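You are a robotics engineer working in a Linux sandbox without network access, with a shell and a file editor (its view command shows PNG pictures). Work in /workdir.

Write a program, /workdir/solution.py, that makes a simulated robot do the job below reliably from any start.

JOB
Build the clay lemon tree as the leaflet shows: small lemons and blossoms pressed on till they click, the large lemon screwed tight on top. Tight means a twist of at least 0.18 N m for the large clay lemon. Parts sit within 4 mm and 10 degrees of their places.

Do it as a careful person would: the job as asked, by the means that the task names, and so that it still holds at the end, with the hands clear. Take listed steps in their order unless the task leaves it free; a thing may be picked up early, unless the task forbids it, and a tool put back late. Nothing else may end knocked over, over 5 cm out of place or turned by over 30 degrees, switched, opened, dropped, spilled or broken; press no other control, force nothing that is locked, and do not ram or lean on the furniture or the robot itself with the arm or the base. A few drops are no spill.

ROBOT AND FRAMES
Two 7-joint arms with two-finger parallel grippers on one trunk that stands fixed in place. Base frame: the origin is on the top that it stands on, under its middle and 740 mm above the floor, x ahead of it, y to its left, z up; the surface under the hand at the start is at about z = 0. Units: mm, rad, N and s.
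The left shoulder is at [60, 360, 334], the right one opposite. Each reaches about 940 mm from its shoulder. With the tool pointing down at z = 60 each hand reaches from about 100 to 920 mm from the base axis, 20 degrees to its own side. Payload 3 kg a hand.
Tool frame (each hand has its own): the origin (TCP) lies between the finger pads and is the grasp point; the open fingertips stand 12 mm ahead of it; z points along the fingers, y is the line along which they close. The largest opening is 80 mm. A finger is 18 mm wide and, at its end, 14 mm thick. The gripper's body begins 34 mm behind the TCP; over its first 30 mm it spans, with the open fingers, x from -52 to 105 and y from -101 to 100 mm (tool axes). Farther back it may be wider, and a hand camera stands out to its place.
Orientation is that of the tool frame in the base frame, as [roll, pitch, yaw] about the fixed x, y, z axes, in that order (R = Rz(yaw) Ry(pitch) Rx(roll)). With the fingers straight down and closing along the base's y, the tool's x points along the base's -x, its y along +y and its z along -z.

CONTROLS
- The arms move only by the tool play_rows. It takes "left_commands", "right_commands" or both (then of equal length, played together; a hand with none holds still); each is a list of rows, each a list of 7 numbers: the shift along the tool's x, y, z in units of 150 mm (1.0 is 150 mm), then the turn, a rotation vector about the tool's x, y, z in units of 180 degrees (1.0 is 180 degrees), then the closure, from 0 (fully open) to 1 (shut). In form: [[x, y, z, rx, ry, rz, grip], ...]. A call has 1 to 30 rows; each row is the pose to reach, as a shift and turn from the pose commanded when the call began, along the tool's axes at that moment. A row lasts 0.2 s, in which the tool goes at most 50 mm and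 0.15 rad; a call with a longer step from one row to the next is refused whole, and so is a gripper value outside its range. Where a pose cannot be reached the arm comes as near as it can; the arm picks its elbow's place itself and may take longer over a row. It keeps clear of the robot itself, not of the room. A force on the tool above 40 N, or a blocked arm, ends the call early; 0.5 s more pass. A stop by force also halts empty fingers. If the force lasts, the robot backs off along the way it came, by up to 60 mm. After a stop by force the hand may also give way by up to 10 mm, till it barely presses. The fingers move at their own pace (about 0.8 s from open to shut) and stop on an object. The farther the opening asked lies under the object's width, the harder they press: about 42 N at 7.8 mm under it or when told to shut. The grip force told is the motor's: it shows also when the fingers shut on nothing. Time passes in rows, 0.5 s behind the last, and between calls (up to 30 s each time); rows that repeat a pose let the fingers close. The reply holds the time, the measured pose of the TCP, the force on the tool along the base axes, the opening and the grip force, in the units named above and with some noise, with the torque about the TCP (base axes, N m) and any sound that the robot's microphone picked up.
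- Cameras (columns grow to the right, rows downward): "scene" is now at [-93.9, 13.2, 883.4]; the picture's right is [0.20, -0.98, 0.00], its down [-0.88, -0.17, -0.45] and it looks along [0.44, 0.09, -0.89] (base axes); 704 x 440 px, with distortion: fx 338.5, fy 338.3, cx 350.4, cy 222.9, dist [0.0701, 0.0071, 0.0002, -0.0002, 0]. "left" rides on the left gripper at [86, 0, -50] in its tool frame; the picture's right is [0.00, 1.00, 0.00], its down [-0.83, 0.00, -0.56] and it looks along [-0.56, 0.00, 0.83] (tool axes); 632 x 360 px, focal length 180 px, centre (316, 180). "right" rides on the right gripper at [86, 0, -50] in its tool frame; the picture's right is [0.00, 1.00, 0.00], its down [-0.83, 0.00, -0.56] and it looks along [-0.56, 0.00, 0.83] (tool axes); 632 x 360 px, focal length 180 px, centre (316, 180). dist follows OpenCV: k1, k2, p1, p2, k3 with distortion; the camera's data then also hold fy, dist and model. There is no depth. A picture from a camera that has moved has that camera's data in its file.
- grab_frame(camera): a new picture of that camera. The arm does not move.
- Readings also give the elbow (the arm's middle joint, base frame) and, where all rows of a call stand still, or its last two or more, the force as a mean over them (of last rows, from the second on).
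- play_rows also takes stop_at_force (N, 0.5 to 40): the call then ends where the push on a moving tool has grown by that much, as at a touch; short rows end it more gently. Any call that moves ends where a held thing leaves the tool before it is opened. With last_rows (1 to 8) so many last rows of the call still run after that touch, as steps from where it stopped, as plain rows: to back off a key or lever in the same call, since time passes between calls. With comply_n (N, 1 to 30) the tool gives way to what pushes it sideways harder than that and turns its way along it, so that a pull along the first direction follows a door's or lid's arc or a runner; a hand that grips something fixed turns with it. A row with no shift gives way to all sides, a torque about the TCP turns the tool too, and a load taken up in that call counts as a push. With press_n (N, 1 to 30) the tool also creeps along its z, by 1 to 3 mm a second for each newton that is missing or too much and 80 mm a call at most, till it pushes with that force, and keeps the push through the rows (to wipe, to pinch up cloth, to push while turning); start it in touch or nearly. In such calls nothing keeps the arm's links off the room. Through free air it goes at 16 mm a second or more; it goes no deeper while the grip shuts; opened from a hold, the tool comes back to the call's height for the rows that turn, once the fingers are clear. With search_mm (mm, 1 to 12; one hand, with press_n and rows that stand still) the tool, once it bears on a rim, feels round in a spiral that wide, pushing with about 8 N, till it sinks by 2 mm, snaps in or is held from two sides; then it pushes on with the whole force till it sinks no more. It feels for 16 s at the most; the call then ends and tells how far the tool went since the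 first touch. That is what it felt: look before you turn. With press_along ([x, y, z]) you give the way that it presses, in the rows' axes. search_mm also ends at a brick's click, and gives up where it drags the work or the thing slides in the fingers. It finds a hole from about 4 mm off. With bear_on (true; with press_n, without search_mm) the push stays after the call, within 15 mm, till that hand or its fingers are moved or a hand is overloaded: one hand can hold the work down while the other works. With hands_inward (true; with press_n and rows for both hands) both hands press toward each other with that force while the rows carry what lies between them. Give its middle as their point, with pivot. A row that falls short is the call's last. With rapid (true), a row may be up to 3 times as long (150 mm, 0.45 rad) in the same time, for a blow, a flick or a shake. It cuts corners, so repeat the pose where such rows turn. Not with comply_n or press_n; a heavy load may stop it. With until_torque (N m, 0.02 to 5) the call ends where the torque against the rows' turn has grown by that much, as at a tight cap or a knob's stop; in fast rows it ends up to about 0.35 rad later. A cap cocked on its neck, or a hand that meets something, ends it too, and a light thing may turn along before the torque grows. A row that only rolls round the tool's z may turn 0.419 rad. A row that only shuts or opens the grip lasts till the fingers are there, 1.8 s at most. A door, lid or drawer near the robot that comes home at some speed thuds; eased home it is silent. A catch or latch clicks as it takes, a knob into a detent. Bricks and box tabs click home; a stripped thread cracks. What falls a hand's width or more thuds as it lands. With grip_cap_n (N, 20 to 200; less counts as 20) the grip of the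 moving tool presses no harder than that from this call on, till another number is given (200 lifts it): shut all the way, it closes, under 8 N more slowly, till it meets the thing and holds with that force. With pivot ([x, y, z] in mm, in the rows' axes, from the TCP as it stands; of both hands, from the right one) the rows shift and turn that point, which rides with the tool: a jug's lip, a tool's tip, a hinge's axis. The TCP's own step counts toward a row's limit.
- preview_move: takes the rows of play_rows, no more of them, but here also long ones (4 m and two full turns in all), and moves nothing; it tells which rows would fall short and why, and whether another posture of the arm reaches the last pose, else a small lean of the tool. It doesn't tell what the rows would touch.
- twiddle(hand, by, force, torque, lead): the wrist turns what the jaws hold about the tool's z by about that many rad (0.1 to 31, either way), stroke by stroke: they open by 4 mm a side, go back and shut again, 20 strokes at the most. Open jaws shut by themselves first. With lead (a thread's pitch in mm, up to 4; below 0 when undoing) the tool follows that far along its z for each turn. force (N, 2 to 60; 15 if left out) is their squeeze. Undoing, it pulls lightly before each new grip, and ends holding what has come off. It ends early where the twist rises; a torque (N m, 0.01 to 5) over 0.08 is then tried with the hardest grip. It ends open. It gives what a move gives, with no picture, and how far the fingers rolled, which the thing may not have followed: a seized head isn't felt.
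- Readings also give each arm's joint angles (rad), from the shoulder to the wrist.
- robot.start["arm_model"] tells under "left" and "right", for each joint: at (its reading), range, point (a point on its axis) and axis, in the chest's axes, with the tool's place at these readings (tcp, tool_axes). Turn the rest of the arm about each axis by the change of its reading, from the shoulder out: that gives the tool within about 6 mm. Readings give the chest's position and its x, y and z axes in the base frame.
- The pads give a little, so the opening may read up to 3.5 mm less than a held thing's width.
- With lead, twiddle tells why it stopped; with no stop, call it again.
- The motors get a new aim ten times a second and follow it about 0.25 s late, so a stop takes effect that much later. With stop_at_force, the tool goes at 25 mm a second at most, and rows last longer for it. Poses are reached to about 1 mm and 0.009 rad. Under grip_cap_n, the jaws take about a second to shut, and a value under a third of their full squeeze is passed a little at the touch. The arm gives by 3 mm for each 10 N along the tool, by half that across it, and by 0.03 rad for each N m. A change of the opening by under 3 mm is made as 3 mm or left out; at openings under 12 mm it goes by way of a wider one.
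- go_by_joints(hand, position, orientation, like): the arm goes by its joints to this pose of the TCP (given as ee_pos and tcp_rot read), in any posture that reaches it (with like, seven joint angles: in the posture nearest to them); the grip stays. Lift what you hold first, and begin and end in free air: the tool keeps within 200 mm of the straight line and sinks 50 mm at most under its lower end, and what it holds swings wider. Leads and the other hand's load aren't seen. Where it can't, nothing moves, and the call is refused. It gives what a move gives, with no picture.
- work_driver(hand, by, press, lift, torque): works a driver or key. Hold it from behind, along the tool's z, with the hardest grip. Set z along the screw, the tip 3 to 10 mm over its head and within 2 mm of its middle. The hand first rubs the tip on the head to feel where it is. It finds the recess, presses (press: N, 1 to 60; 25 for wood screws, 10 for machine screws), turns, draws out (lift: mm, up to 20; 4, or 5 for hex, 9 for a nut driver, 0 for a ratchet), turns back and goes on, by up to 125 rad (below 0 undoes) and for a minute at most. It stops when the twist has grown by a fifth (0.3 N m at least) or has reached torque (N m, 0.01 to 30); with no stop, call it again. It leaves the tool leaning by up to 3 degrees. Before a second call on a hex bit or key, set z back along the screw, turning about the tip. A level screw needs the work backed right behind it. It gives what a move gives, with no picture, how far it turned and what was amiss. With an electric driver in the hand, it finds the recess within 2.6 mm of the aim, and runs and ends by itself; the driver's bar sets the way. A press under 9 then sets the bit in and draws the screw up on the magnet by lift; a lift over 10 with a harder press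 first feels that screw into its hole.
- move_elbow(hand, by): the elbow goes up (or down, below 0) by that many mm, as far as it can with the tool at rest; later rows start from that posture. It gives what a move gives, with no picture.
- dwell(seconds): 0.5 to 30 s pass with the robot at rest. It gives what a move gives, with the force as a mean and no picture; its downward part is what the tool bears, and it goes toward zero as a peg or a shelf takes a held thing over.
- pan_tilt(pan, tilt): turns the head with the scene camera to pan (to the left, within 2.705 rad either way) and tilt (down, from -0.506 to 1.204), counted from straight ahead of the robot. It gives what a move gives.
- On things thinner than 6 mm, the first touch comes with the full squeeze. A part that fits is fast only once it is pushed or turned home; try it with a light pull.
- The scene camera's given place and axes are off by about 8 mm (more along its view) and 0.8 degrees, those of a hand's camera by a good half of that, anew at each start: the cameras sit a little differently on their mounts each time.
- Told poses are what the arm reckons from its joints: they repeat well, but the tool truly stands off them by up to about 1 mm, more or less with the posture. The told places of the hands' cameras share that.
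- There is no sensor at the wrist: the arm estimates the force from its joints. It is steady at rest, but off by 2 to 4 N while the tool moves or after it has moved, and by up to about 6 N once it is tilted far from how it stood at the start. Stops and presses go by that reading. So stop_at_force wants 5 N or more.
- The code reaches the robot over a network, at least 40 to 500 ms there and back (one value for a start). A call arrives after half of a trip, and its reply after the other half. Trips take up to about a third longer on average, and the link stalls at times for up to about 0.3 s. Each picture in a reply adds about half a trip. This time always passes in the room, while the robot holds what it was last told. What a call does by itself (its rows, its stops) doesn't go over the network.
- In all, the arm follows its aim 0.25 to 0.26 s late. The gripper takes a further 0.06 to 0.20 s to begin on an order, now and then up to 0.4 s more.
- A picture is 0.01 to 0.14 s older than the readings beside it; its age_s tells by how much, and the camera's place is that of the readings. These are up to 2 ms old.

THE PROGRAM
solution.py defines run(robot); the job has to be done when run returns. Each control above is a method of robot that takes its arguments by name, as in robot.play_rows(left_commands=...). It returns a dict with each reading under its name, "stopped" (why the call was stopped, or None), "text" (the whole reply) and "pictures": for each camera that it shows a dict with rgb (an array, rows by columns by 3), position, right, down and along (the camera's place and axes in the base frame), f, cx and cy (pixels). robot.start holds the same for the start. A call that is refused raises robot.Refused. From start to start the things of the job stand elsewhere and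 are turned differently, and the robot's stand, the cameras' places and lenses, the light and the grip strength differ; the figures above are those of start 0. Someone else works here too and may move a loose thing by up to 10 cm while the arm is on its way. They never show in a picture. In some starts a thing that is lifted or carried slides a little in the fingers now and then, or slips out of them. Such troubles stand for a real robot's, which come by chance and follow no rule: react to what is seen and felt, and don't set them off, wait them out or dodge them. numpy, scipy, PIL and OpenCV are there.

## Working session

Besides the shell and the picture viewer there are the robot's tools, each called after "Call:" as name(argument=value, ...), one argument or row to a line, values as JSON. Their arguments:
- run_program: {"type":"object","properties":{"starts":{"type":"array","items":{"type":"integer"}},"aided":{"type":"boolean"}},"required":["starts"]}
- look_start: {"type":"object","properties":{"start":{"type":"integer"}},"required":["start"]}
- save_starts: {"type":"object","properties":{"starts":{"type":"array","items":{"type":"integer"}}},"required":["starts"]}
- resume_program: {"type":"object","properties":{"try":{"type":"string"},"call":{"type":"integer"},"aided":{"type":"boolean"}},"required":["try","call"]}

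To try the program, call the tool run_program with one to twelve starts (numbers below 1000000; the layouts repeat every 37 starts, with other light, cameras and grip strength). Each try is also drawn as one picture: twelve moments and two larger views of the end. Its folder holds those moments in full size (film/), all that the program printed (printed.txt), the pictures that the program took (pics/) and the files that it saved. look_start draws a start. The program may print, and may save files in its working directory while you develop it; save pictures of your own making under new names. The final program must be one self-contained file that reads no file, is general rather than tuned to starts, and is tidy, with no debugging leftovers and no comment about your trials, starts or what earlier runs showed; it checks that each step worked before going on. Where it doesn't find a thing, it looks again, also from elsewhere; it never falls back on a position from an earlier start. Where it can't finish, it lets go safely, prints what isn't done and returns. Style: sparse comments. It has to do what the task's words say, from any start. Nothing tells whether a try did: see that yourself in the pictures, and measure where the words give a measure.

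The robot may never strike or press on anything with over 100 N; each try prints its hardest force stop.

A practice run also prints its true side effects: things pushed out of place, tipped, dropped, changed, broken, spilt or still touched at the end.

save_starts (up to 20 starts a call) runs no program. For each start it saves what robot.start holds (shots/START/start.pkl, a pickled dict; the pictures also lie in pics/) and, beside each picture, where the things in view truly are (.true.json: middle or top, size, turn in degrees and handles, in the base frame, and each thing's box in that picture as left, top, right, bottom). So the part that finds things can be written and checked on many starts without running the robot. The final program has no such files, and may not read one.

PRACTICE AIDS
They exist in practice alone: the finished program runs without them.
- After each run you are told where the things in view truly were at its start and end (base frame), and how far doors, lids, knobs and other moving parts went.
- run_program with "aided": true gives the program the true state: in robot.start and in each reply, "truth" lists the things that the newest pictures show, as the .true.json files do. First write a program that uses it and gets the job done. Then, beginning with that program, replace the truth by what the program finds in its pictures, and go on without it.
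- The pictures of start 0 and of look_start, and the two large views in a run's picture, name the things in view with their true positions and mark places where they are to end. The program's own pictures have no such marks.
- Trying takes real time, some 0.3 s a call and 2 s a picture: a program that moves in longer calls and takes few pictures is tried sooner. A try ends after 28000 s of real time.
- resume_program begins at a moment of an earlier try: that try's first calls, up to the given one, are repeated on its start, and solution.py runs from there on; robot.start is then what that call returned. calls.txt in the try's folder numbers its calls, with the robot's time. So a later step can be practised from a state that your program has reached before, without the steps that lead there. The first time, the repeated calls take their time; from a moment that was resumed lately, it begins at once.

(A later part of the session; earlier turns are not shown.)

```bash
cd /workdir; cat src/k_build.py
```

```text
# ---------------------------------------------------------------- building the tree

STEPS = [LONG_TRUNK, BIG_BRANCH] + [LEMON] * 4 + [BLOSSOM] * 4 + [LONG_TRUNK, SMALL_BRANCH] + [LEMON] * 4 + [SHORT_TRUNK, BIG_LEMON]
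# The tilts from which a part settles well when it is let go, each with its cost.
RESTING = {LEMON: ((0, 1), (90, 3)), BIG_LEMON: ((90, 0),), BIG_BRANCH: ((0, 0),), SMALL_BRANCH: ((0, 0),),
           BLOSSOM: ((0, 0), (12, 3), (70, 14), (85, 15), (100, 16)),
           LONG_TRUNK: ((0, 0), (15, 3), (90, 14)), SHORT_TRUNK: ((0, 0), (15, 1), (30, 3), (90, 14))}
PEG_HEIGHT, SQUARE_PART, THREAD_START, TWIST = 11.0, 170.0, 189.0, 0.3


def held_part(arm):
    return replace(arm.held, pose=arm.pose @ arm.held.pose)


def peg_pose(branch, index):
    """The seat of a level branch under the peg's tip, leaning outward as the branch does when it is pressed."""
    seat = branch.shape.pegs[index][1]
    tip = branch.pose @ (seat + Z * PEG_HEIGHT)
    return Pose((*tip[:2], branch.pose.p[2] + seat[2]), turn(np.cross(Z, unit(tip - branch.pose.p)) * deg(3)))


class Builder(Rig):
    def __init__(self, robot):
        super().__init__(robot)
        self.unseen = []

    @property
    def stack(self):
        return [part for part in self.tree if part.shape not in FRUIT]

    @property
    def top(self):
        return POT_TOP + sum(part.shape.height for part in self.stack)

    def goals(self, shape):
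        if shape in FRUIT:
            branch, colour = self.stack[-1], 'yellow' if shape is LEMON else 'white'
            taken = [part.seat for part in self.tree]
            return [Goal(peg_pose(branch, i), -45 * Z, SPINS, peg=i)
                    for i, (cup, _) in enumerate(branch.shape.pegs) if cup == colour and (branch, i) not in taken]
        heights = [THREAD_START] if shape is BIG_LEMON else sorted({max(self.top, z) for z in (168, 160, 150, 130, 105, 0)})
        return [Goal(self.room.pot.pose @ Pose(Z * z), Z * (z - ROD_TOP - 25), QUARTERS if shape.pegs else SPINS, (z - self.top) / 200 + 5 * (z > self.top + 75))
                for z in heights]

    def resting_goals(self, part):
        """Open places to put the part down: upright if it stands well, or else with its top towards an arm."""
        shape, goals = part.shape, []
        for spot, cost in self.free_spots(part):
            towards = min((arm.shoulder - spot for arm in self.arms), key=norm) * (X + Y)
            for tilt, extra in RESTING[shape] + ((np.degrees(part.tilt), 30),) * (not shape.pegs):
                for bearing in SPINS[::3] if tilt else [0.0]:
                    askew = 0.7 * abs(angle(heading(bearing), towards) - 0.8) * (tilt > 50)
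                    goals.append(Goal(rest_pose(shape, spot, tilt, bearing), -50 * Z, SPINS, cost + extra + askew))
        return goals

    # taking

    def go_to_best(self, plan):
        """Brings an arm to the approach pose of the best option that it can get to."""
        for _ in range(8):
            option = plan()
            if option is NOTHING:
                break
            if not option.arm.held and abs(option.arm.gap - option.gap) > 1:
                option.arm.set_gap(option.gap)
            if option.arm.approach(option):
                return option
        return NOTHING

    def go_to_goal(self, arm, goals):
        option = self.go_to_best(lambda: best_option(arm, placings(arm.held, goals, arm.width + 9), self.obstacles(), arm.load))
        if option is NOTHING:
            raise Trouble(f'the {arm.held.shape.name} cannot be brought to its place in this grasp')
        return option

    def pick(self, part, option):
        arm, view = option.arm, option.arm.look()
        seen = fit(option.part, [view], 0.4, 0.02, 0.05, (3, 2, 1.5), nearby(part, [p for p in self.loose if p is not part]))
        shift = seen.centre - option.part.centre
        if seen.score < (0.08 if part.shape is BLOSSOM else 0.2) or norm(shift) > 4 or part.lies and end_vote(seen, view) < -0.85:
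            raise Trouble(f'the {part.shape.name} does not lie as it did')
        tool = option.tool.moved(shift * (X + Y))
        if arm.line(tool, 10, 4, stop_at_force=8) and norm(arm.pose.p - tool.p) > 3:
            arm.failed.append(option.tool)
            arm.line(option.above, 15)
            raise Trouble(f'the fingers met something at the {part.shape.name}')
        arm.set_gap(0, grip_cap_n=35 if part.shape is LEMON else 25)
        if not -option.leeway < arm.gap - option.width < 2.5:
            arm.set_gap(option.gap)
            arm.line(option.above, 15)
            raise Trouble(f'the {part.shape.name} is not between the fingers')
        pose = arm.pose.inv() @ seen.pose
        across = (pose @ part.shape.pieces[0][1])[:, 1] if option.width in (part.shape.width, SOCKET) else (pose @ part.shape.points)[:, 1]
        arm.held, arm.width = Part(part.shape, pose.moved(-Y * (across.min() + across.max()) / 2)), arm.gap
        self.loose.remove(part)
        if arm.line(option.above, 15, stop_at_force=25):
            raise Trouble(f'the {part.shape.name} did not come up')
        return arm

    def check_hold(self, arm, view, keen=False):
        """Measures how the part sits in the fingers now. Of a round one, the camera sees only a slide across its sight."""
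        part = held_part(arm)
        if arm.gap < arm.width - 6:
            raise Trouble(f'the {part.shape.name} has slipped out')
        if part.shape.pegs:
            kept, slid = fit(part, [view], 0.2, 0.01, 0.01, (2, 1.5)), fit(part, [view], 2.0, 0.15, 0.1, (8, 6, 4, 2.5, 1.5))
            if slid.score > max(0.35, kept.score + (0 if keen else 0.15)):
                arm.held.pose = arm.pose.inv() @ slid.pose
            return
        slid = fit(part, [view], 3.0, 0.01, 0.03, (7, 4, 2.5, 1.5))
        across = unit(np.cross(part.centre - view.pose.p, arm.pose.R[:, 1]))
        slide = (slid.centre - part.centre) @ across
        if slid.score > 0.2 and (keen or abs(slide) > part.shape.width / 15):
            arm.held.pose = arm.pose.inv() @ part.pose.moved(across * slide)

    def release(self, arm, above):
        arm.set_gap(arm.width + 9)
        arm.held = None
        arm.line(arm.pose.moved(Z * (above.p - arm.pose.p)), 16)

    def put_down(self, arm):
        held = arm.held
        option = self.go_to_goal(arm, self.resting_goals(held_part(arm)))
        self.check_hold(arm, arm.look())
        tool = option.tool
        lowest = ((tool @ held.pose) @ held.shape.points)[:, 2].min() - self.room.floor(option.part.centre)
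        arm.line(tool.moved(-Z * (lowest + 0.5)), 5, stop_at_force=6)
        self.loose.append(held_part(arm))
        self.release(arm, option.above)

    def plan_shift(self, part):
        return plan_transfer(self.arms, part, self.resting_goals(part), self.obstacles(part), shifting_turns(part))

    def plan_mount(self, part, limit=np.inf):
        return plan_transfer(self.arms, part, self.goals(part.shape), self.obstacles(part), mounting_turns(part), limit)

    def shift_one(self, parts):
        """Puts the first of the parts that can be taken down where, and so that, it is easier to take."""
        for part in parts:
            if self.plan_shift(part) is not NOTHING:
                self.inspect(part)
                option = self.go_to_best(lambda: self.plan_shift(part))
                if option is not NOTHING:
                    self.put_down(self.pick(part, option))
                    return True
        return False

    def shove(self, part):
        """Pushes a part that cannot be grasped out of its corner."""
        strokes = np.array([heading(bearing) * length for bearing in deg(np.arange(0, 360, 10)) for length in (55, 85)])
        costs = 2 * self.crowding(part.centre * (X + Y) + strokes, part)
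        option = self.go_to_best(lambda: plan_shove(self.arms, part, zip(costs, strokes), self.obstacles(part)))
        if option is not NOTHING:
            arm = option.arm
            arm.failed.append(option.tool)
            with contextlib.suppress(Trouble):
                if not arm.line(option.tool, 10, stop_at_force=8):
                    arm.line(option.tool.moved(option.part.pose.p - part.pose.p), 4, stop_at_force=10)
            part.pose = part.pose.moved((arm.pose.p - option.tool.p) * (X + Y))
            arm.rise(50)
            self.survey()

    def fetch(self, shape):
        """Takes a part of that shape in a grasp that brings it to the tree; rather than use an awkward one, it shifts the part first."""
        for limit in (13, 16) + (np.inf,) * 6:
            parts = sorted((p for p in self.loose if p.shape is shape), key=lambda p: p.tilt + (p.score < 0.35) + self.random.uniform(0, 0.3))
            if not parts:
                raise Trouble(f'no {shape.name} was found')
            part = next((p for p in parts if self.plan_mount(p, limit) is not NOTHING), parts[0])
            self.inspect(part)
            option = self.go_to_best(lambda: self.plan_mount(part, limit))
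            if option is not NOTHING:
                return self.pick(part, option)
            neighbours = sorted(nearby(part, [p for p in self.loose if p not in parts]), key=lambda p: norm(p.centre - part.centre))
            if limit < np.inf:
                self.shift_one([part])
            elif not self.shift_one([part] + [p for p in parts + neighbours if p is not part]):
                self.shove(part)
        raise Trouble(f'no grasp brings the {shape.name} to the tree')

    def clear_around_pot(self):
        """Moves parts away that the grown tree would make hard to take."""
        pot = self.room.pot.pose
        crown = place_balls(pot, balls(lathe([(75, 100), (70, 130), (46, 180)], sides=16), 18))
        for part in sorted(self.loose, key=lambda p: -norm(p.centre - pot.p)):
            if norm((part.centre - pot.p)[:2]) < 200 and part.shape is not BIG_BRANCH:
                candidates, obstacles = [c for lean in ALL_LEANS for c in grasps(part, lean)], self.obstacles(part)
                limit = min(easiest(self.arms, candidates, obstacles, 9).cost, 9) + 3
                if easiest(self.arms, candidates, np.vstack([obstacles, crown]), limit) is NOTHING:
                    self.shift_one([part])

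    # mounting

    def check_tree(self, view, held=()):
        """Measures the pot and the top branch again; a branch can tip and turn a little on the rod."""
        kept = fit(self.room.pot, [view], (0.15, 0.15, 0.05), 0.001, 0.003, (3, 2, 1.5), self.tree + list(held))
        moved = fit(self.room.pot, [view], (5, 5, 0.05), 0.001, 0.1, (9, 6, 4, 2, 1.5), self.tree + list(held))
        seen = moved if moved.score > max(kept.score + 0.15, 0.4) else kept
        if seen.score > 0.25:
            self.move_pot(seen)
        branch = next((part for part in self.tree[::-1] if part.shape.pegs), None)
        if branch:
            others = [part for part in self.tree if part is not branch] + list(held)
            seen = max((fit(replace(branch, pose=branch.pose.turned(Z * spin)), [view], (0.5, 0.5, 0.3), 0.06, 0.04, (6, 4, 2, 1.5), others)
                        for spin in deg([0, 9, -9])), key=lambda p: p.score)
        if seen.score < (0.2 if len(self.tree) < len(STEPS) - 2 else 0.1):
            raise Trouble('the tree has been moved')
        if branch:
            for part in self.tree:
                if part.seat[0] is branch:
                    part.pose = seen.pose @ branch.pose.inv() @ part.pose
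            branch.pose = seen.pose

    def line_up(self, arm, again):
        """Brings the held part over a goal, and tells the goal and the tool pose there after a last look."""
        shape = arm.held.shape
        for _ in range(3):
            goals = self.goals(shape)
            option = self.go_to_goal(arm, goals)
            view = arm.look()
            self.check_hold(arm, view, again)
            if arm.held.lies and end_vote(held_part(arm), view) < -0.85:
                arm.held = arm.held.flipped
                raise Trouble(f'the {shape.name} is held the wrong way round')
            self.check_tree(view, [held_part(arm)])
            goal = self.goals(shape)[goals.index(option.goal)]
            pose = goal.pose @ option.goal.pose.inv() @ option.part.pose
            if not shape.pegs:
                now = held_part(arm).pose.R
                pose = Pose(goal.pose.p, swing(now[:, 2], goal.pose.axis) @ now)
            tool = pose @ arm.held.pose.inv()
            if norm(tool.p - option.tool.p) < 5 and norm(turn_of(tool.R @ option.tool.R.T)) < 0.12:
                return goal, tool
        raise Trouble(f'the {shape.name} cannot be brought to the tree in this grasp')

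    def lower(self, arm, tool, depth):
        """Lowers the held part from over a tip, that high above the tool pose, till it is there or bears on something."""
        arm.heard = ''
        if arm.line(tool.moved(Z * (depth + 5)), 12, 1.0, stop_at_force=10):
            raise Trouble(f'the {arm.held.shape.name} met something over the tree')
        arm.line(tool, 4, stop_at_force=6)

    def press_on(self, arm):
        shape, branch = arm.held.shape, self.stack[-1]
        for again in (False, True, True):
            goal, tool = self.line_up(arm, again)
            seat, above = branch.shape.pegs[goal.peg][1], tool.moved(-goal.way)
            self.lower(arm, tool, (branch.pose @ seat - goal.pose.p)[2] + PEG_HEIGHT)
            arm.push(-Z, 9, 5)
            if arm.pose.p[2] > tool.p[2] + 2.5:
                arm.push(-Z, 9, 2, search_mm=4)
            for force in (13, 18, 23, 28):
                off = arm.pose.p - tool.p
                if 'snap' in arm.heard or norm(off[:2]) > 6 or not -14 < off[2] < 4 or arm.push(-Z, force, 8)['stopped']:
                    break
            if 'snap' not in arm.heard:
                deepest = arm.pose
                arm.line(deepest.moved(Z * 20), 15)
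                if 'snap' in arm.heard:
                    arm.line(deepest, 4, stop_at_force=6)
            if 'snap' in arm.heard:
                spin = held_part(arm).pose.R
                self.tree.append(Part(shape, Pose(branch.pose @ seat, swing(spin[:, 2], branch.pose.axis) @ spin), seat=(branch, goal.peg)))
                return self.release(arm, above)
            arm.line(above, 16, stop_at_force=20)
        raise Trouble(f'the {shape.name} did not click')

    def slide_on(self, arm):
        shape = arm.held.shape
        for again in (False, True, True):
            goal, tool = self.line_up(arm, again)
            self.lower(arm, tool, ROD_TOP - goal.pose.p[2])
            threaded = tool.p[2] + max(4, SQUARE_PART - goal.pose.p[2])
            if arm.pose.p[2] > tool.p[2] + 4:
                arm.line(tool, 3, stop_at_force=7)
            if arm.pose.p[2] > threaded:
                arm.push(-Z, 9, 2, search_mm=4)
            if arm.pose.p[2] < threaded and norm((arm.pose.p - tool.p)[:2]) < 6:
                for _ in range(3):
                    if arm.pose.p[2] > tool.p[2] + 10:
                        arm.line(arm.pose.moved(Z * (tool.p - arm.pose.p)), 4, stop_at_force=7)
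                spin, height = held_part(arm).pose.R, THREAD_START if shape is BIG_LEMON else self.top
                self.tree.append(Part(shape, Pose(self.room.pot.pose.p + Z * height, swing(spin[:, 2], Z) @ spin)))
                return self.release(arm, tool.moved(-goal.way))
            arm.rise((tool.p - goal.way - arm.pose.p)[2], stop_at_force=20)
        raise Trouble(f'the {shape.name} did not go on the rod')

    def push_home(self, seen):
        """Takes hold of the newest part of the tree where it is seen to hang, and pushes it down."""
        candidates, obstacles = [c for lean in LEANS for c in grasps(seen, lean)], self.obstacles(self.tree[-1])
        option = self.go_to_best(lambda: easiest(self.arms, candidates, obstacles))
        if option is not NOTHING:
            arm = option.arm
            if not arm.line(option.tool, 10, stop_at_force=8):
                arm.set_gap(0, grip_cap_n=30)
                arm.push(-Z, 25 if seen.shape in FRUIT else 8, 12)
                arm.set_gap(option.gap)
            arm.line(option.above, 16)

    def in_place(self, views=()):
        """Whether the newest part of the tree is seen in its place; one that hangs too high is pushed home."""
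        part, others = self.tree[-1], self.tree[:-1] + [self.room.pot]
        rises = (0, 7) if part.shape in FRUIT + (BIG_LEMON,) else np.arange(0, ROD_TOP - part.pose.p[2], 8)
        guesses = [part.pose.moved(Z * rise).turned(Z * spin) for rise in rises for spin in deg([0, 24, 48] if part.shape is BLOSSOM else [0])]
        for attempt in range(4):
            views = views if views and not attempt else self.close_views(part.centre)
            fits = [fit(replace(part, pose=pose), views, 1.2, 0.06, 0.1, (4, 2.5, 1.5), others) for pose in guesses]
            seen = max(fits, key=lambda p: p.score + 0.08 * (p is fits[0]))
            if seen.score > 0.2 and norm(seen.centre - part.centre) < 3.5:
                part.pose = seen.pose if part.shape.pegs else part.pose
                return True
            if attempt and seen.score > 0.3:
                self.push_home(seen)
        return False

    def confirm(self, arm):
        """Sees that the newest part stayed on the tree; if it is not seen there, it is looked for elsewhere."""
        with contextlib.suppress(Trouble):
            view = arm.look()
            if not self.tree[-1].shape.pegs:
                self.check_tree(view)
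            if self.in_place([view]):
                return
        part, pot = self.tree.pop(), self.room.pot.pose
        self.loose.append(part)
        self.free_hands()
        self.survey()
        part.pose = self.room.pot.pose @ pot.inv() @ part.pose
        self.loose = [other for other in self.loose if other.shape is not part.shape or norm((other.centre - part.centre)[:2]) > 15]
        if sum(other.shape is part.shape for other in self.loose + self.tree) == KIT[part.shape]:
            raise Trouble(f'the {part.shape.name} did not stay on the tree')
        self.tree.append(part)
        if not self.in_place():
            self.unseen.append(part.shape.name)

    def tighten(self):
        lemon = self.tree[-1]
        for _ in range(3):
            candidates = [Option(0.0, Pose(lemon.pose.p + Z * 35, tool_axes(spin)), -50 * Z, BIG_LEMON.width + 14) for spin in SPINS]
            option = self.go_to_best(lambda: easiest(self.arms, candidates, self.obstacles(lemon)))
            if option is NOTHING:
                break
            arm = option.arm
            arm.heard = ''
            if not arm.line(option.tool, 10, stop_at_force=8):
                for _ in range(6):
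                    reply = arm.call('twiddle', hand=arm.name, by=12.0, force=15, torque=TWIST, lead=0.8)
                    if reply['stopped']:
                        break
                arm.set_gap(option.gap)
            arm.rise(50)
            if 'torque asked for' in arm.heard:
                lemon.pose.p[2] = self.top - BIG_LEMON.height
                return self.confirm(arm)
        raise Trouble('the large lemon did not get tight')

    # the whole job

    def free_hands(self):
        for arm in self.arms:
            if arm.held and arm.gap < arm.width - 6:
                arm.held = None
            for _ in range(4):
                if not arm.parked and arm.gaps(arm.q[None], self.obstacles())[0] < 10:
                    arm.rise(25, stop_at_force=15)
            if arm.held:
                self.put_down(arm)

    def persist(self, action, *arguments):
        for attempt in range(10):
            try:
                if attempt:
                    self.free_hands()
                    self.survey()
                return action(*arguments)
            except Trouble as trouble:
                print(f'Trying again: {trouble}')
        raise Trouble('too many tries failed')

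    def add(self, shape, count):
        if len(self.tree) < count:
            arm = self.fetch(shape)
            (self.press_on if shape in FRUIT else self.slide_on)(arm)
            self.confirm(arm)

    def build(self):
        self.overview()
        self.measure()
        for count, shape in enumerate(STEPS, 1):
            if shape is BIG_BRANCH:
                self.persist(self.clear_around_pot)
            self.persist(self.add, shape, count)
        self.persist(self.tighten)


def run(robot):
    builder = Builder(robot)
    try:
        builder.build()
        print(f'Not seen in place: {", ".join(builder.unseen)}.' if builder.unseen else 'The lemon tree is built.')
    except Trouble as trouble:
        left = [shape.name for shape in STEPS[len(builder.tree):]] + ['tightening the large lemon']
        print(f'Not finished: {trouble}. Still to do: {", ".join(left)}.')
        with contextlib.suppress(Trouble):
            builder.free_hands()
    for arm in builder.arms:
        with contextlib.suppress(Trouble):
            arm.park()
```

```bash
cd /workdir; cat src/e_calib.py src/f_shapes.py src/g_fit.py
```

```text
# ---------------------------------------------------------------- hand cameras

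def hand_screens(tool, gap):
    """Corners of the parts of a hand that stand in its own camera's picture."""
    middles, halves, rounding = hand_boxes(gap)
    fingers = [middles[i] + CORNERS * (halves[i] + rounding[i] + 0.4) for i in range(-6, 0)]
    return [tool @ corners for corners in fingers + [brick((0, -101, -40), (20, 101, -33))]]


def features(view):
    grey = cv2.cvtColor(view.rgb, cv2.COLOR_RGB2GRAY)
    grey = cv2.normalize(cv2.GaussianBlur(grey, (0, 0), 0.5), None, 0, 255, cv2.NORM_MINMAX)
    sift = cv2.SIFT_create(1500, contrastThreshold=0.015, enable_precise_upscale=True)
    points, looks = sift.detectAndCompute(grey, cv2.erode(np.uint8(view.cover > 0), np.ones((21, 21), np.uint8)))
    if looks is None or len(points) < 2:
        return np.zeros((0, 2)), None
    return np.array([k.pt for k in points]), np.sqrt(looks / looks.sum(1, keepdims=True))


def calibrate(views):
    """How the camera truly sits on its mount, from the same spots seen in several pictures."""
    found = [features(v) for v in views]
    first, second, rays = [], [], []
    for i, j in itertools.combinations([k for k, f in enumerate(found) if f[1] is not None], 2):
        for best, rival in cv2.BFMatcher().knnMatch(found[i][1], found[j][1], k=2):
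            if best.distance < 0.8 * rival.distance:
                first.append(i)
                second.append(j)
                rays.append([(*(found[k][0][n] - views[k].centre) / views[k].f, 1) for k, n in ((i, best.queryIdx), (j, best.trainIdx))])
    if len(rays) < 60:
        raise Trouble('too few spots to calibrate the camera')
    first, second, rays = np.array(first), np.array(second), np.array(rays)
    spread = np.concatenate([[0.01] * 3, [5.0] * 3, np.tile([0.0008] * 3 + [0.35] * 3, len(views))])

    def misses(x):
        shifts = (x * spread).reshape(-1, 6)
        mount, *own = [Pose(s[3:], turn(s[:3])) for s in shifts]
        poses = [v.told @ mount @ o for v, o in zip(views, own)]
        p, R = np.array([c.p for c in poses]), np.array([c.R for c in poses])
        a, b = np.einsum('nij,nj->ni', R[first], rays[:, 0]), np.einsum('nij,nj->ni', R[second], rays[:, 1])
        base = p[second] - p[first]
        slope_a = np.einsum('nij,ni->nj', R[first], np.cross(b, base))[:, :2]
        slope_b = np.einsum('nij,ni->nj', R[second], np.cross(base, a))[:, :2]
        return (a * np.cross(b, base)).sum(1) / np.hypot(norm(slope_a), norm(slope_b)) * views[0].f

    x = np.zeros(len(spread))
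    for gate in (10, 6, 3, 1.5, 1, 0.8, 0.8):
        miss = misses(x)
        weight = (np.abs(miss) < 2 * gate) / np.sqrt(1 + (3 * miss / gate) ** 2) / max(gate / 2, 0.6)
        J = np.column_stack([(misses(x + d) - miss) / 0.01 for d in np.eye(len(x)) * 0.01]) * weight[:, None]
        x -= np.linalg.solve(J.T @ J + np.eye(len(x)), J.T @ (miss * weight) + x)
    agreeing = np.abs(misses(x)) < 0.8
    doubt = np.sqrt(np.diag(np.linalg.inv(J.T @ J + np.eye(len(x))))) * spread
    if agreeing.sum() < 50:
        raise Trouble('the pictures do not agree on the camera')
    shift = (x * spread)[:6]
    return Pose(shift[3:], turn(shift[:3])), doubt[3:6].max()


# ---------------------------------------------------------------- the parts' shapes

def lathe(profile, at=(0, 0, 0), sides=24):
    a = np.arange(sides) * 2 * np.pi / sides
    return np.array([(r * np.cos(t), r * np.sin(t), z) for r, z in profile for t in a]) + at


def oval(radius, half_length, middle, low, high, rings=15):
    z = middle - half_length * np.cos(np.linspace(*np.arccos(np.clip((middle - np.array([low, high])) / half_length, -1, 1)), rings))
    return lathe(zip(radius * np.sqrt(np.maximum(1 - ((z - middle) / half_length) ** 2, 0)), z), sides=32)


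def brick(low, high):
    return np.array(list(itertools.product(*zip(low, high))), float)


def spun(points, a):
    return np.asarray(points, float) @ turn(Z * a).T


@dataclass(eq=False)
class Shape:
    """A part in its own frame: the origin is the mouth of its hole, z is its axis."""
    name: str
    pieces: list
    balls: np.ndarray
    waist: float = 0.0
    width: float = 0.0
    height: float = 0.0
    tilts: tuple = (0,)
    pegs: list = field(default_factory=list)

    def __post_init__(self):
        self.points = np.vstack([points for _, points in self.pieces])
        self.half = np.abs(self.points).max(0)


def lemon_shape(name, width, length, waist, height, nub, hole):
    pieces = [('yellow', oval(width / 2, length / 2, waist, 0, waist + length / 2)),
              ('yellow', lathe([(nub * 1.2, height - nub * 1.6), (nub * 0.85, height - nub * 0.6), (nub * 0.4, height)], sides=12)),
              ('dark', lathe([(hole, 0)], sides=12))]
    cover = np.vstack([balls(Z * waist, width / 2), balls([Z * (waist + k * length / 6) for k in (-1, 1)], width * 0.43),
                       balls(Z * (height - nub), nub)])
    return Shape(name, pieces, cover, waist, width, height, (0, 85))


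def trunk_shape(name, height):
    rims = balls(lathe([(8, 3), (8, height - 3)], sides=8), 3.5)
    pieces = [('brown', lathe([(10.7, 0), (10.7, height)]))] + [('dark', lathe([(6.2, z)], sides=16)) for z in (0, height)]
    return Shape(name, pieces, np.vstack([chain_of_balls(Z * 10.5, Z * max(height - 10.5, 10.5), 11, 5), rims]), height / 2, 22, height, (0, 90))


def blossom_shape(socket=7.4, neck=11.9, top=20.9, reach=15.2, lobe=5.3, eye=3.9):
    pieces = [('green', lathe([(socket - 1, 0), (socket, 1.5), (socket, neck)])),
              ('white', lathe([(socket, neck), (10, top - 1.5), (10, top)])), ('yellow', oval(eye, 3.0, top, top, top + 2.9, 4))]
    petals = [heading((k + 0.5) * 2 * np.pi / 5) * (reach - lobe) for k in range(5)]
    pieces += [('white', np.vstack([lathe([(lobe, top - 1.5), (lobe, top)], at, 12), lathe([(socket / 2, neck)], unit(at) * socket / 2, 6)]))
               for at in petals]
    cover = np.vstack([balls(Z * 7, 7.5), balls(Z * 15, 8), balls(np.add(petals, Z * 18), 5)])
    return Shape('blossom', pieces, cover, top - 1.5, 28, 21, (0, 68, 180))


def branch_shape(name, arms, leaves, leaf, hub=(12.6, 18.0), cup=(8.1, 9.0), twig=(3.3, 6.3)):
    """Arms: colour, bearing, radius, peg radius and peg top. Leaf: root, tip, half width and height."""
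    pieces, cover, pegs = [('brown', lathe([(hub[0], 0), hub]))], [balls(lathe([(7, 9)], sides=6), 8)], []
    for colour, bearing, radius, thick, top in arms:
        at = heading(bearing) * radius
        pieces += [('brown', spun(brick((hub[0], -twig[0], 1), (radius - cup[0], twig[0], twig[1])), bearing)),
                   (colour, lathe([(cup[0], 0), cup], at)),
                   (colour, lathe([(thick, cup[1]), (thick, top - 1.5), (thick - 1, top)], at, 12))]
        cover += [chain_of_balls(unit(at) * 16 + Z * 4, at + Z * 4, 4, 8), balls(at + Z * 4, 8.5), balls(at + Z * (top - 3), 3.5)]
        pegs.append((colour, at + Z * cup[1]))
    root, tip, half, z = leaf
    along = np.linspace(0, 1, 13)
    blade = np.array([(root + (tip - root) * k, side * half * np.sin(np.pi * k ** 0.85) ** 0.85, z) for k in along for side in (-1, 1)])
    for bearing in leaves:
        pieces.append(('green', spun(blade, bearing)))
        cover.append(balls(spun(np.vstack([blade[2:-1], blade[4:-4:2] * (1, 0, 1)]), bearing), 2.5))
    return Shape(name, pieces, np.vstack(cover), hub[1] - 4, 2 * hub[0], hub[1], pegs=pegs)


def pot_shape(rim=53.7, skirt=51.5, soil=45.9, rod=3.9, shoulder=183.5, tip=2.7, top=POT_TOP):
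    pieces = [('blue', brick((-rim, -rim, skirt), (rim, rim, top))), ('soil', brick((-soil, -soil, top), (soil, soil, top + 0.2))),
              ('steel', brick((-rod, -rod, top), (rod, rod, shoulder))),
              ('steel', lathe([(tip, shoulder + 3), (tip, ROD_TOP - 1), (tip - 1, ROD_TOP)], sides=12))]
    corners = [np.array([a * (rim - 3), b * (rim - 3), top - 4]) for a, b in ((1, 1), (1, -1), (-1, -1), (-1, 1))]
    cover = [chain_of_balls(corner, end, 5, 8) for i, corner in enumerate(corners) for end in (corners[i - 1], corner * (X + Y))]
    cover += [chain_of_balls(Z * top, Z * (shoulder - 3), 5.7), chain_of_balls(Z * shoulder, Z * (ROD_TOP - 3), 3.5)]
    return Shape('pot', pieces, np.vstack(cover))


def board_shape(half, pegs, thick):
    """The origin lies on the table; pegs are given from the middle."""
    cover = np.vstack([chain_of_balls((x, y, BOARD_TOP + 2), (x, y, BOARD_TOP + 8), thick) for x, y in pegs])
    return Shape('board', [('wood', brick((-half[0], -half[1], 0), (*half, BOARD_TOP)))], cover)


QUARTERS = np.arange(4) * np.pi / 2
LEMON = lemon_shape('small lemon', 31, 42.2, 19.3, 43.6, 5.2, 4.4)
BIG_LEMON = lemon_shape('large lemon', 42, 56.5, 27.6, 60, 7.4, 3.8)
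LONG_TRUNK, SHORT_TRUNK = trunk_shape('long trunk piece', 36), trunk_shape('short trunk piece', 18)
BLOSSOM = blossom_shape()
BIG_BRANCH = branch_shape('large branch', [('white', a, 74, 2.5, 20) for a in QUARTERS] + [('yellow', a + np.pi / 4, 70, 3.5, 20) for a in QUARTERS],
                          (np.arange(8) + 0.5) * np.pi / 4, (24.2, 92.6, 11.8, 2.7))
SMALL_BRANCH = branch_shape('small branch', [('yellow', a, 46, 3.5, 20) for a in QUARTERS], QUARTERS + np.pi / 4, (11.2, 65, 13, 2.9))
POT = pot_shape()
POT_BODY = brick((-48, -48, 0), (48, 48, 50))
BOARDS = [board_shape((144.5, 120), [(-112.5, y) for y in (87, 29, -29, -87)], 4.0),
          board_shape((144.5, 129), [(x, y) for x in (-116.5, -58.5, -0.5, 57.5) for y in (86, 28, -30, -88) if x < -50 or y > 0], 3.0)]
TRUNKS, FRUIT = (LONG_TRUNK, SHORT_TRUNK), (LEMON, BLOSSOM)
KIT = {BIG_BRANCH: 1, SMALL_BRANCH: 1, BIG_LEMON: 1, LEMON: 8, BLOSSOM: 4, LONG_TRUNK: 2, SHORT_TRUNK: 1}


@dataclass(eq=False)
class Part:
    shape: Shape
    pose: Pose
    score: float = 0.0
    seat: tuple = (None, None)

    @property
    def centre(self):
        return self.pose @ (Z * self.shape.waist)

    @property
    def balls(self):
        return place_balls(self.pose, self.shape.balls)

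    @property
    def tilt(self):
        return angle(self.pose.axis, Z)

    @property
    def flipped(self):
        return replace(self, pose=self.pose @ Pose(Z * 2 * self.shape.waist, DOWN))

    @property
    def lies(self):
        return abs(self.pose.axis[2]) < 0.7


# ---------------------------------------------------------------- fitting shapes to outlines

def ramp(x, low, high):
    return np.clip((x - low) / (high - low), 0, 1)


def colour_map(view, colour):
    """How much each pixel looks like the named colour, from 0 to 1."""
    if colour not in view.maps:
        image = cv2.GaussianBlur(view.rgb.astype(np.float32), (0, 0), 0.6) * view.balance.astype(np.float32)
        r, g, b = np.moveaxis(image, -1, 0)
        _, usual_g, usual_b = np.moveaxis(view.usual * view.balance, -1, 0)
        warm, tint = (r - g) / (g + 12), (g - b) / (g + 12)
        around = cv2.resize(cv2.medianBlur(cv2.dilate(view.rgb[::4, ::4, 1], np.ones((5, 5))), 9), g.shape[::-1])
        light = g / (around + 5.0)
        view.maps[colour] = np.float32({
            'yellow': lambda: ramp(tint, 0.30, 0.52) * ramp(warm, -0.12, -0.02) * ramp(warm, 0.5, 0.38) * ramp(g, 15, 35),
            'green': lambda: ramp(-warm, 0.04, 0.18) * ramp(tint, -0.04, 0.06),
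            'blue': lambda: ramp((b - r) / (b + 12), 0.15, 0.38),
            'brown': lambda: ramp(warm - 0.6 * tint, 0.0, 0.1) * ramp(light, 0.85, 0.6),
            'soil': lambda: ramp((b - r) / (b + 12), 0.3, 0.05),
            'wood': lambda: ramp(tint + warm, 0.1, 0.22) * ramp(tint, 0.5, 0.36) * ramp(light, 0.35, 0.55),
            'white': lambda: ramp(np.abs(tint + 0.03) + np.abs(warm), 0.26, 0.1) * ramp(light, 0.4, 0.95),
            'pale': lambda: np.maximum(ramp(np.abs(tint + 0.03) + np.abs(warm), 0.3, 0.16) * ramp(b / (usual_b + 3), 1.05, 1.2),
                                       ramp((usual_g - usual_b) / (usual_g + 12) - tint, 0.04, 0.12) * ramp(np.abs(warm), 0.2, 0.12)),
            'steel': lambda: ramp(np.abs(tint) + np.abs(warm), 0.3, 0.12),
            'dark': lambda: ramp(-np.log(light + 0.02), 0, 2.5),
            'any': lambda: np.ones_like(g),
        }[colour]())
    return view.maps[colour]


def sample(image, pixels):
    return cv2.remap(image, np.float32(pixels), None, cv2.INTER_LINEAR, borderMode=cv2.BORDER_REPLICATE)


def outline(shape, pose, view, others=()):
    """Points of the shape, in its own frame, where its outline can be seen, with their normals and colours."""
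    drawn = [(colour, local, pose @ local) for colour, local in shape.pieces]
    drawn += [(colour, None, other.pose @ local) for other in others for colour, local in other.shape.pieces]
    colours = np.array([colour for colour, _, _ in drawn] + [''])
    nearness = np.array([-norm(world.mean(0) - view.pose.p) for _, _, world in drawn] + [-np.inf])
    canvas = np.full(view.rgb.shape[:2], -1, np.int16)
    found = []
    for index in np.argsort(nearness[:-1]):
        _, local, world = drawn[index]
        if view.depth(world).min() < 15:
            continue
        pixels = view.project(world)
        hull = cv2.convexHull(np.float32(pixels), returnPoints=False)[:, 0]
        cv2.fillConvexPoly(canvas, np.int32(np.round(np.clip(pixels[hull], -4e3, 4e3) * 8)), int(index), shift=3)
        if local is not None:
            ring = np.append(hull, hull[0])
            sides = np.diff(pixels[ring], axis=0)
            length = np.concatenate([[0], np.cumsum(norm(sides))])
            at = np.linspace(0, length[-1], int(np.clip(length[-1] / 1.5, 8, 240)), endpoint=False)
            k = np.searchsorted(length, at, 'right') - 1
            part = ((at - length[k]) / (length[k + 1] - length[k]))[:, None]
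            found.append((local[ring[k]] * (1 - part) + local[ring[k + 1]] * part, unit(sides[k, ::-1] * (1, -1)), np.full(len(k), index)))
    if not found:
        return np.zeros((0, 3)), np.zeros((0, 2)), colours[:0]
    points, normals, owner = map(np.concatenate, zip(*found))
    pixels = view.project(pose @ points)
    keep = view.sees(pose @ points, pixels)
    points, normals, owner, pixels = points[keep], normals[keep], owner[keep], pixels[keep]
    inner, outer = (np.round(pixels + normals * step).astype(int)[:, ::-1].T for step in (-0.8, 1.8))
    within, beyond = canvas[tuple(inner)], canvas[tuple(outer)]
    keep = ((colours[within] == colours[owner]) | (nearness[within] < nearness[owner])) & (colours[beyond] != colours[owner])
    keep &= nearness[beyond] < nearness[owner] + 6
    return points[keep], normals[keep], np.where(colours[beyond] == 'soil', 'any', colours[owner])[keep]


def find_edges(view, pixels, normals, colours, reach):
    """How far along its normal each outline point finds an edge of its colour, and how clear that edge is."""
    steps = np.arange(-reach - 2, reach + 2.01, 0.5)
    lines = pixels[:, None] + normals[:, None] * steps[:, None]
    rgb = sample(view.smooth, lines)
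    slope = norm(rgb[:, 2:] - rgb[:, :-2]) / (rgb.mean((1, 2))[:, None] + 30)
    like = np.zeros(lines.shape[:2])
    for colour in set(colours):
        like[colours == colour] = sample(colour_map(view, colour), lines[colours == colour])
    inner, outer = like[:, 1:-7], like[:, 7:-1]
    loose = np.isin(colours, ('white', 'steel', 'dark', 'any'))[:, None]
    fall = np.where(loose, inner * (1 - 0.6 * outer), inner - outer)
    here = slope[:, 3:-3]
    peak = (here >= slope[:, 2:-4]) & (here >= slope[:, 4:-2])
    strength = peak * np.maximum(fall, 0) * np.sqrt(np.minimum(here / 0.25, 2.5)) * ramp(here, 0.025, 0.07)
    best = np.argmax(strength * np.exp(-0.4 * (steps[4:-4] / reach) ** 2), 1)
    rows = np.arange(len(best))
    a, b, c = (slope[rows, best + k] for k in (2, 3, 4))
    shift = steps[4:-4][best] + 0.25 * np.clip((c - a) / np.maximum(2 * b - a - c, 1e-6), -1, 1)
    return shift, ramp(strength[rows, best], 0.05, 0.4)


def fit(part, views, shift, tilt, spin=1.0, reach=(5, 3, 1.5), others=()):
    """The part, moved till its outline lies on the edges in the views, with a score from 0 to 1.

    It is expected within about that shift (mm, by axis), tilt (rad, or sideways and up) and spin; edges are sought within the reach (mm).
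    Each view may be off by a little, as the arm's own reckoning is.
    """
    shape, pose = part.shape, part.pose
    centre, level = Z * shape.waist, level_frame(pose).R
    scales = np.array([view.f / max(view.depth(part.centre), 30) for view in views])
    offsets = np.zeros((len(views), 2))
    stiffness = np.diag(np.concatenate([np.full(6, 0.02), np.full(offsets.size, 8.0 if len(views) > 1 else 1e6)]))

    def strain(at):
        twist = level.T @ turn_of(at.R @ part.pose.R.T)
        return np.concatenate([(at @ centre - part.centre) / shift, twist[:2] / tilt, twist[2:] / spin])

    def pixels_of(at, points, k):
        return views[k].project(at @ points) + offsets[k] * scales[k]

    def misses(at):
        return np.concatenate([(pixels_of(at, points, k) * normals).sum(1) - edge for k, points, normals, edge, *_ in seen])

    def nudged(step):
        return pose.turned(step[:3] / 30, pose @ centre).moved(step[3:6])

    for distance in reach:
        seen = []
        for k, view in enumerate(views):
            points, normals, colours = outline(shape, pose, view, others)
            if len(points):
                pixels, width = pixels_of(pose, points, k), np.clip(np.round(distance * scales[k]), 2, 24)
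                found, weight = find_edges(view, pixels, normals, colours, width)
                sway = np.zeros((len(points), offsets.size))
                sway[:, 2 * k:2 * k + 2] = normals * scales[k]
                seen.append((k, points, normals, (pixels * normals).sum(1) + found, weight, np.full(len(found), width), sway))
        if not seen:
            return Part(shape, pose)
        weight, width, sway = (np.concatenate([s[k] for s in seen]) for k in (4, 5, 6))
        miss, off = misses(pose), strain(pose)
        trials = [nudged(step) for step in np.eye(6) * 0.05]
        J = np.column_stack([(misses(t) - miss) / 0.05 for t in trials] + [sway])
        K = np.column_stack([(strain(t) - off) / 0.05 for t in trials] + [np.zeros((6, offsets.size))])
        pull = K.T @ off + stiffness @ np.append(np.zeros(6), offsets)
        step = np.zeros(len(pull))
        for tolerance in (0.8, 0.45, 0.25, 0.25):
            trust = weight / (1 + ((miss + J @ step) / (width * tolerance)) ** 2) ** 2
            step = -np.linalg.solve(J.T * trust @ J + K.T @ K + stiffness, J.T * trust @ miss + pull)
        pose = nudged(step)
        offsets += step[6:].reshape(-1, 2)
    return Part(shape, pose, float(np.sum(weight * np.exp(-0.5 * (misses(pose) / 0.7) ** 2)) / (len(weight) + 10)))
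```

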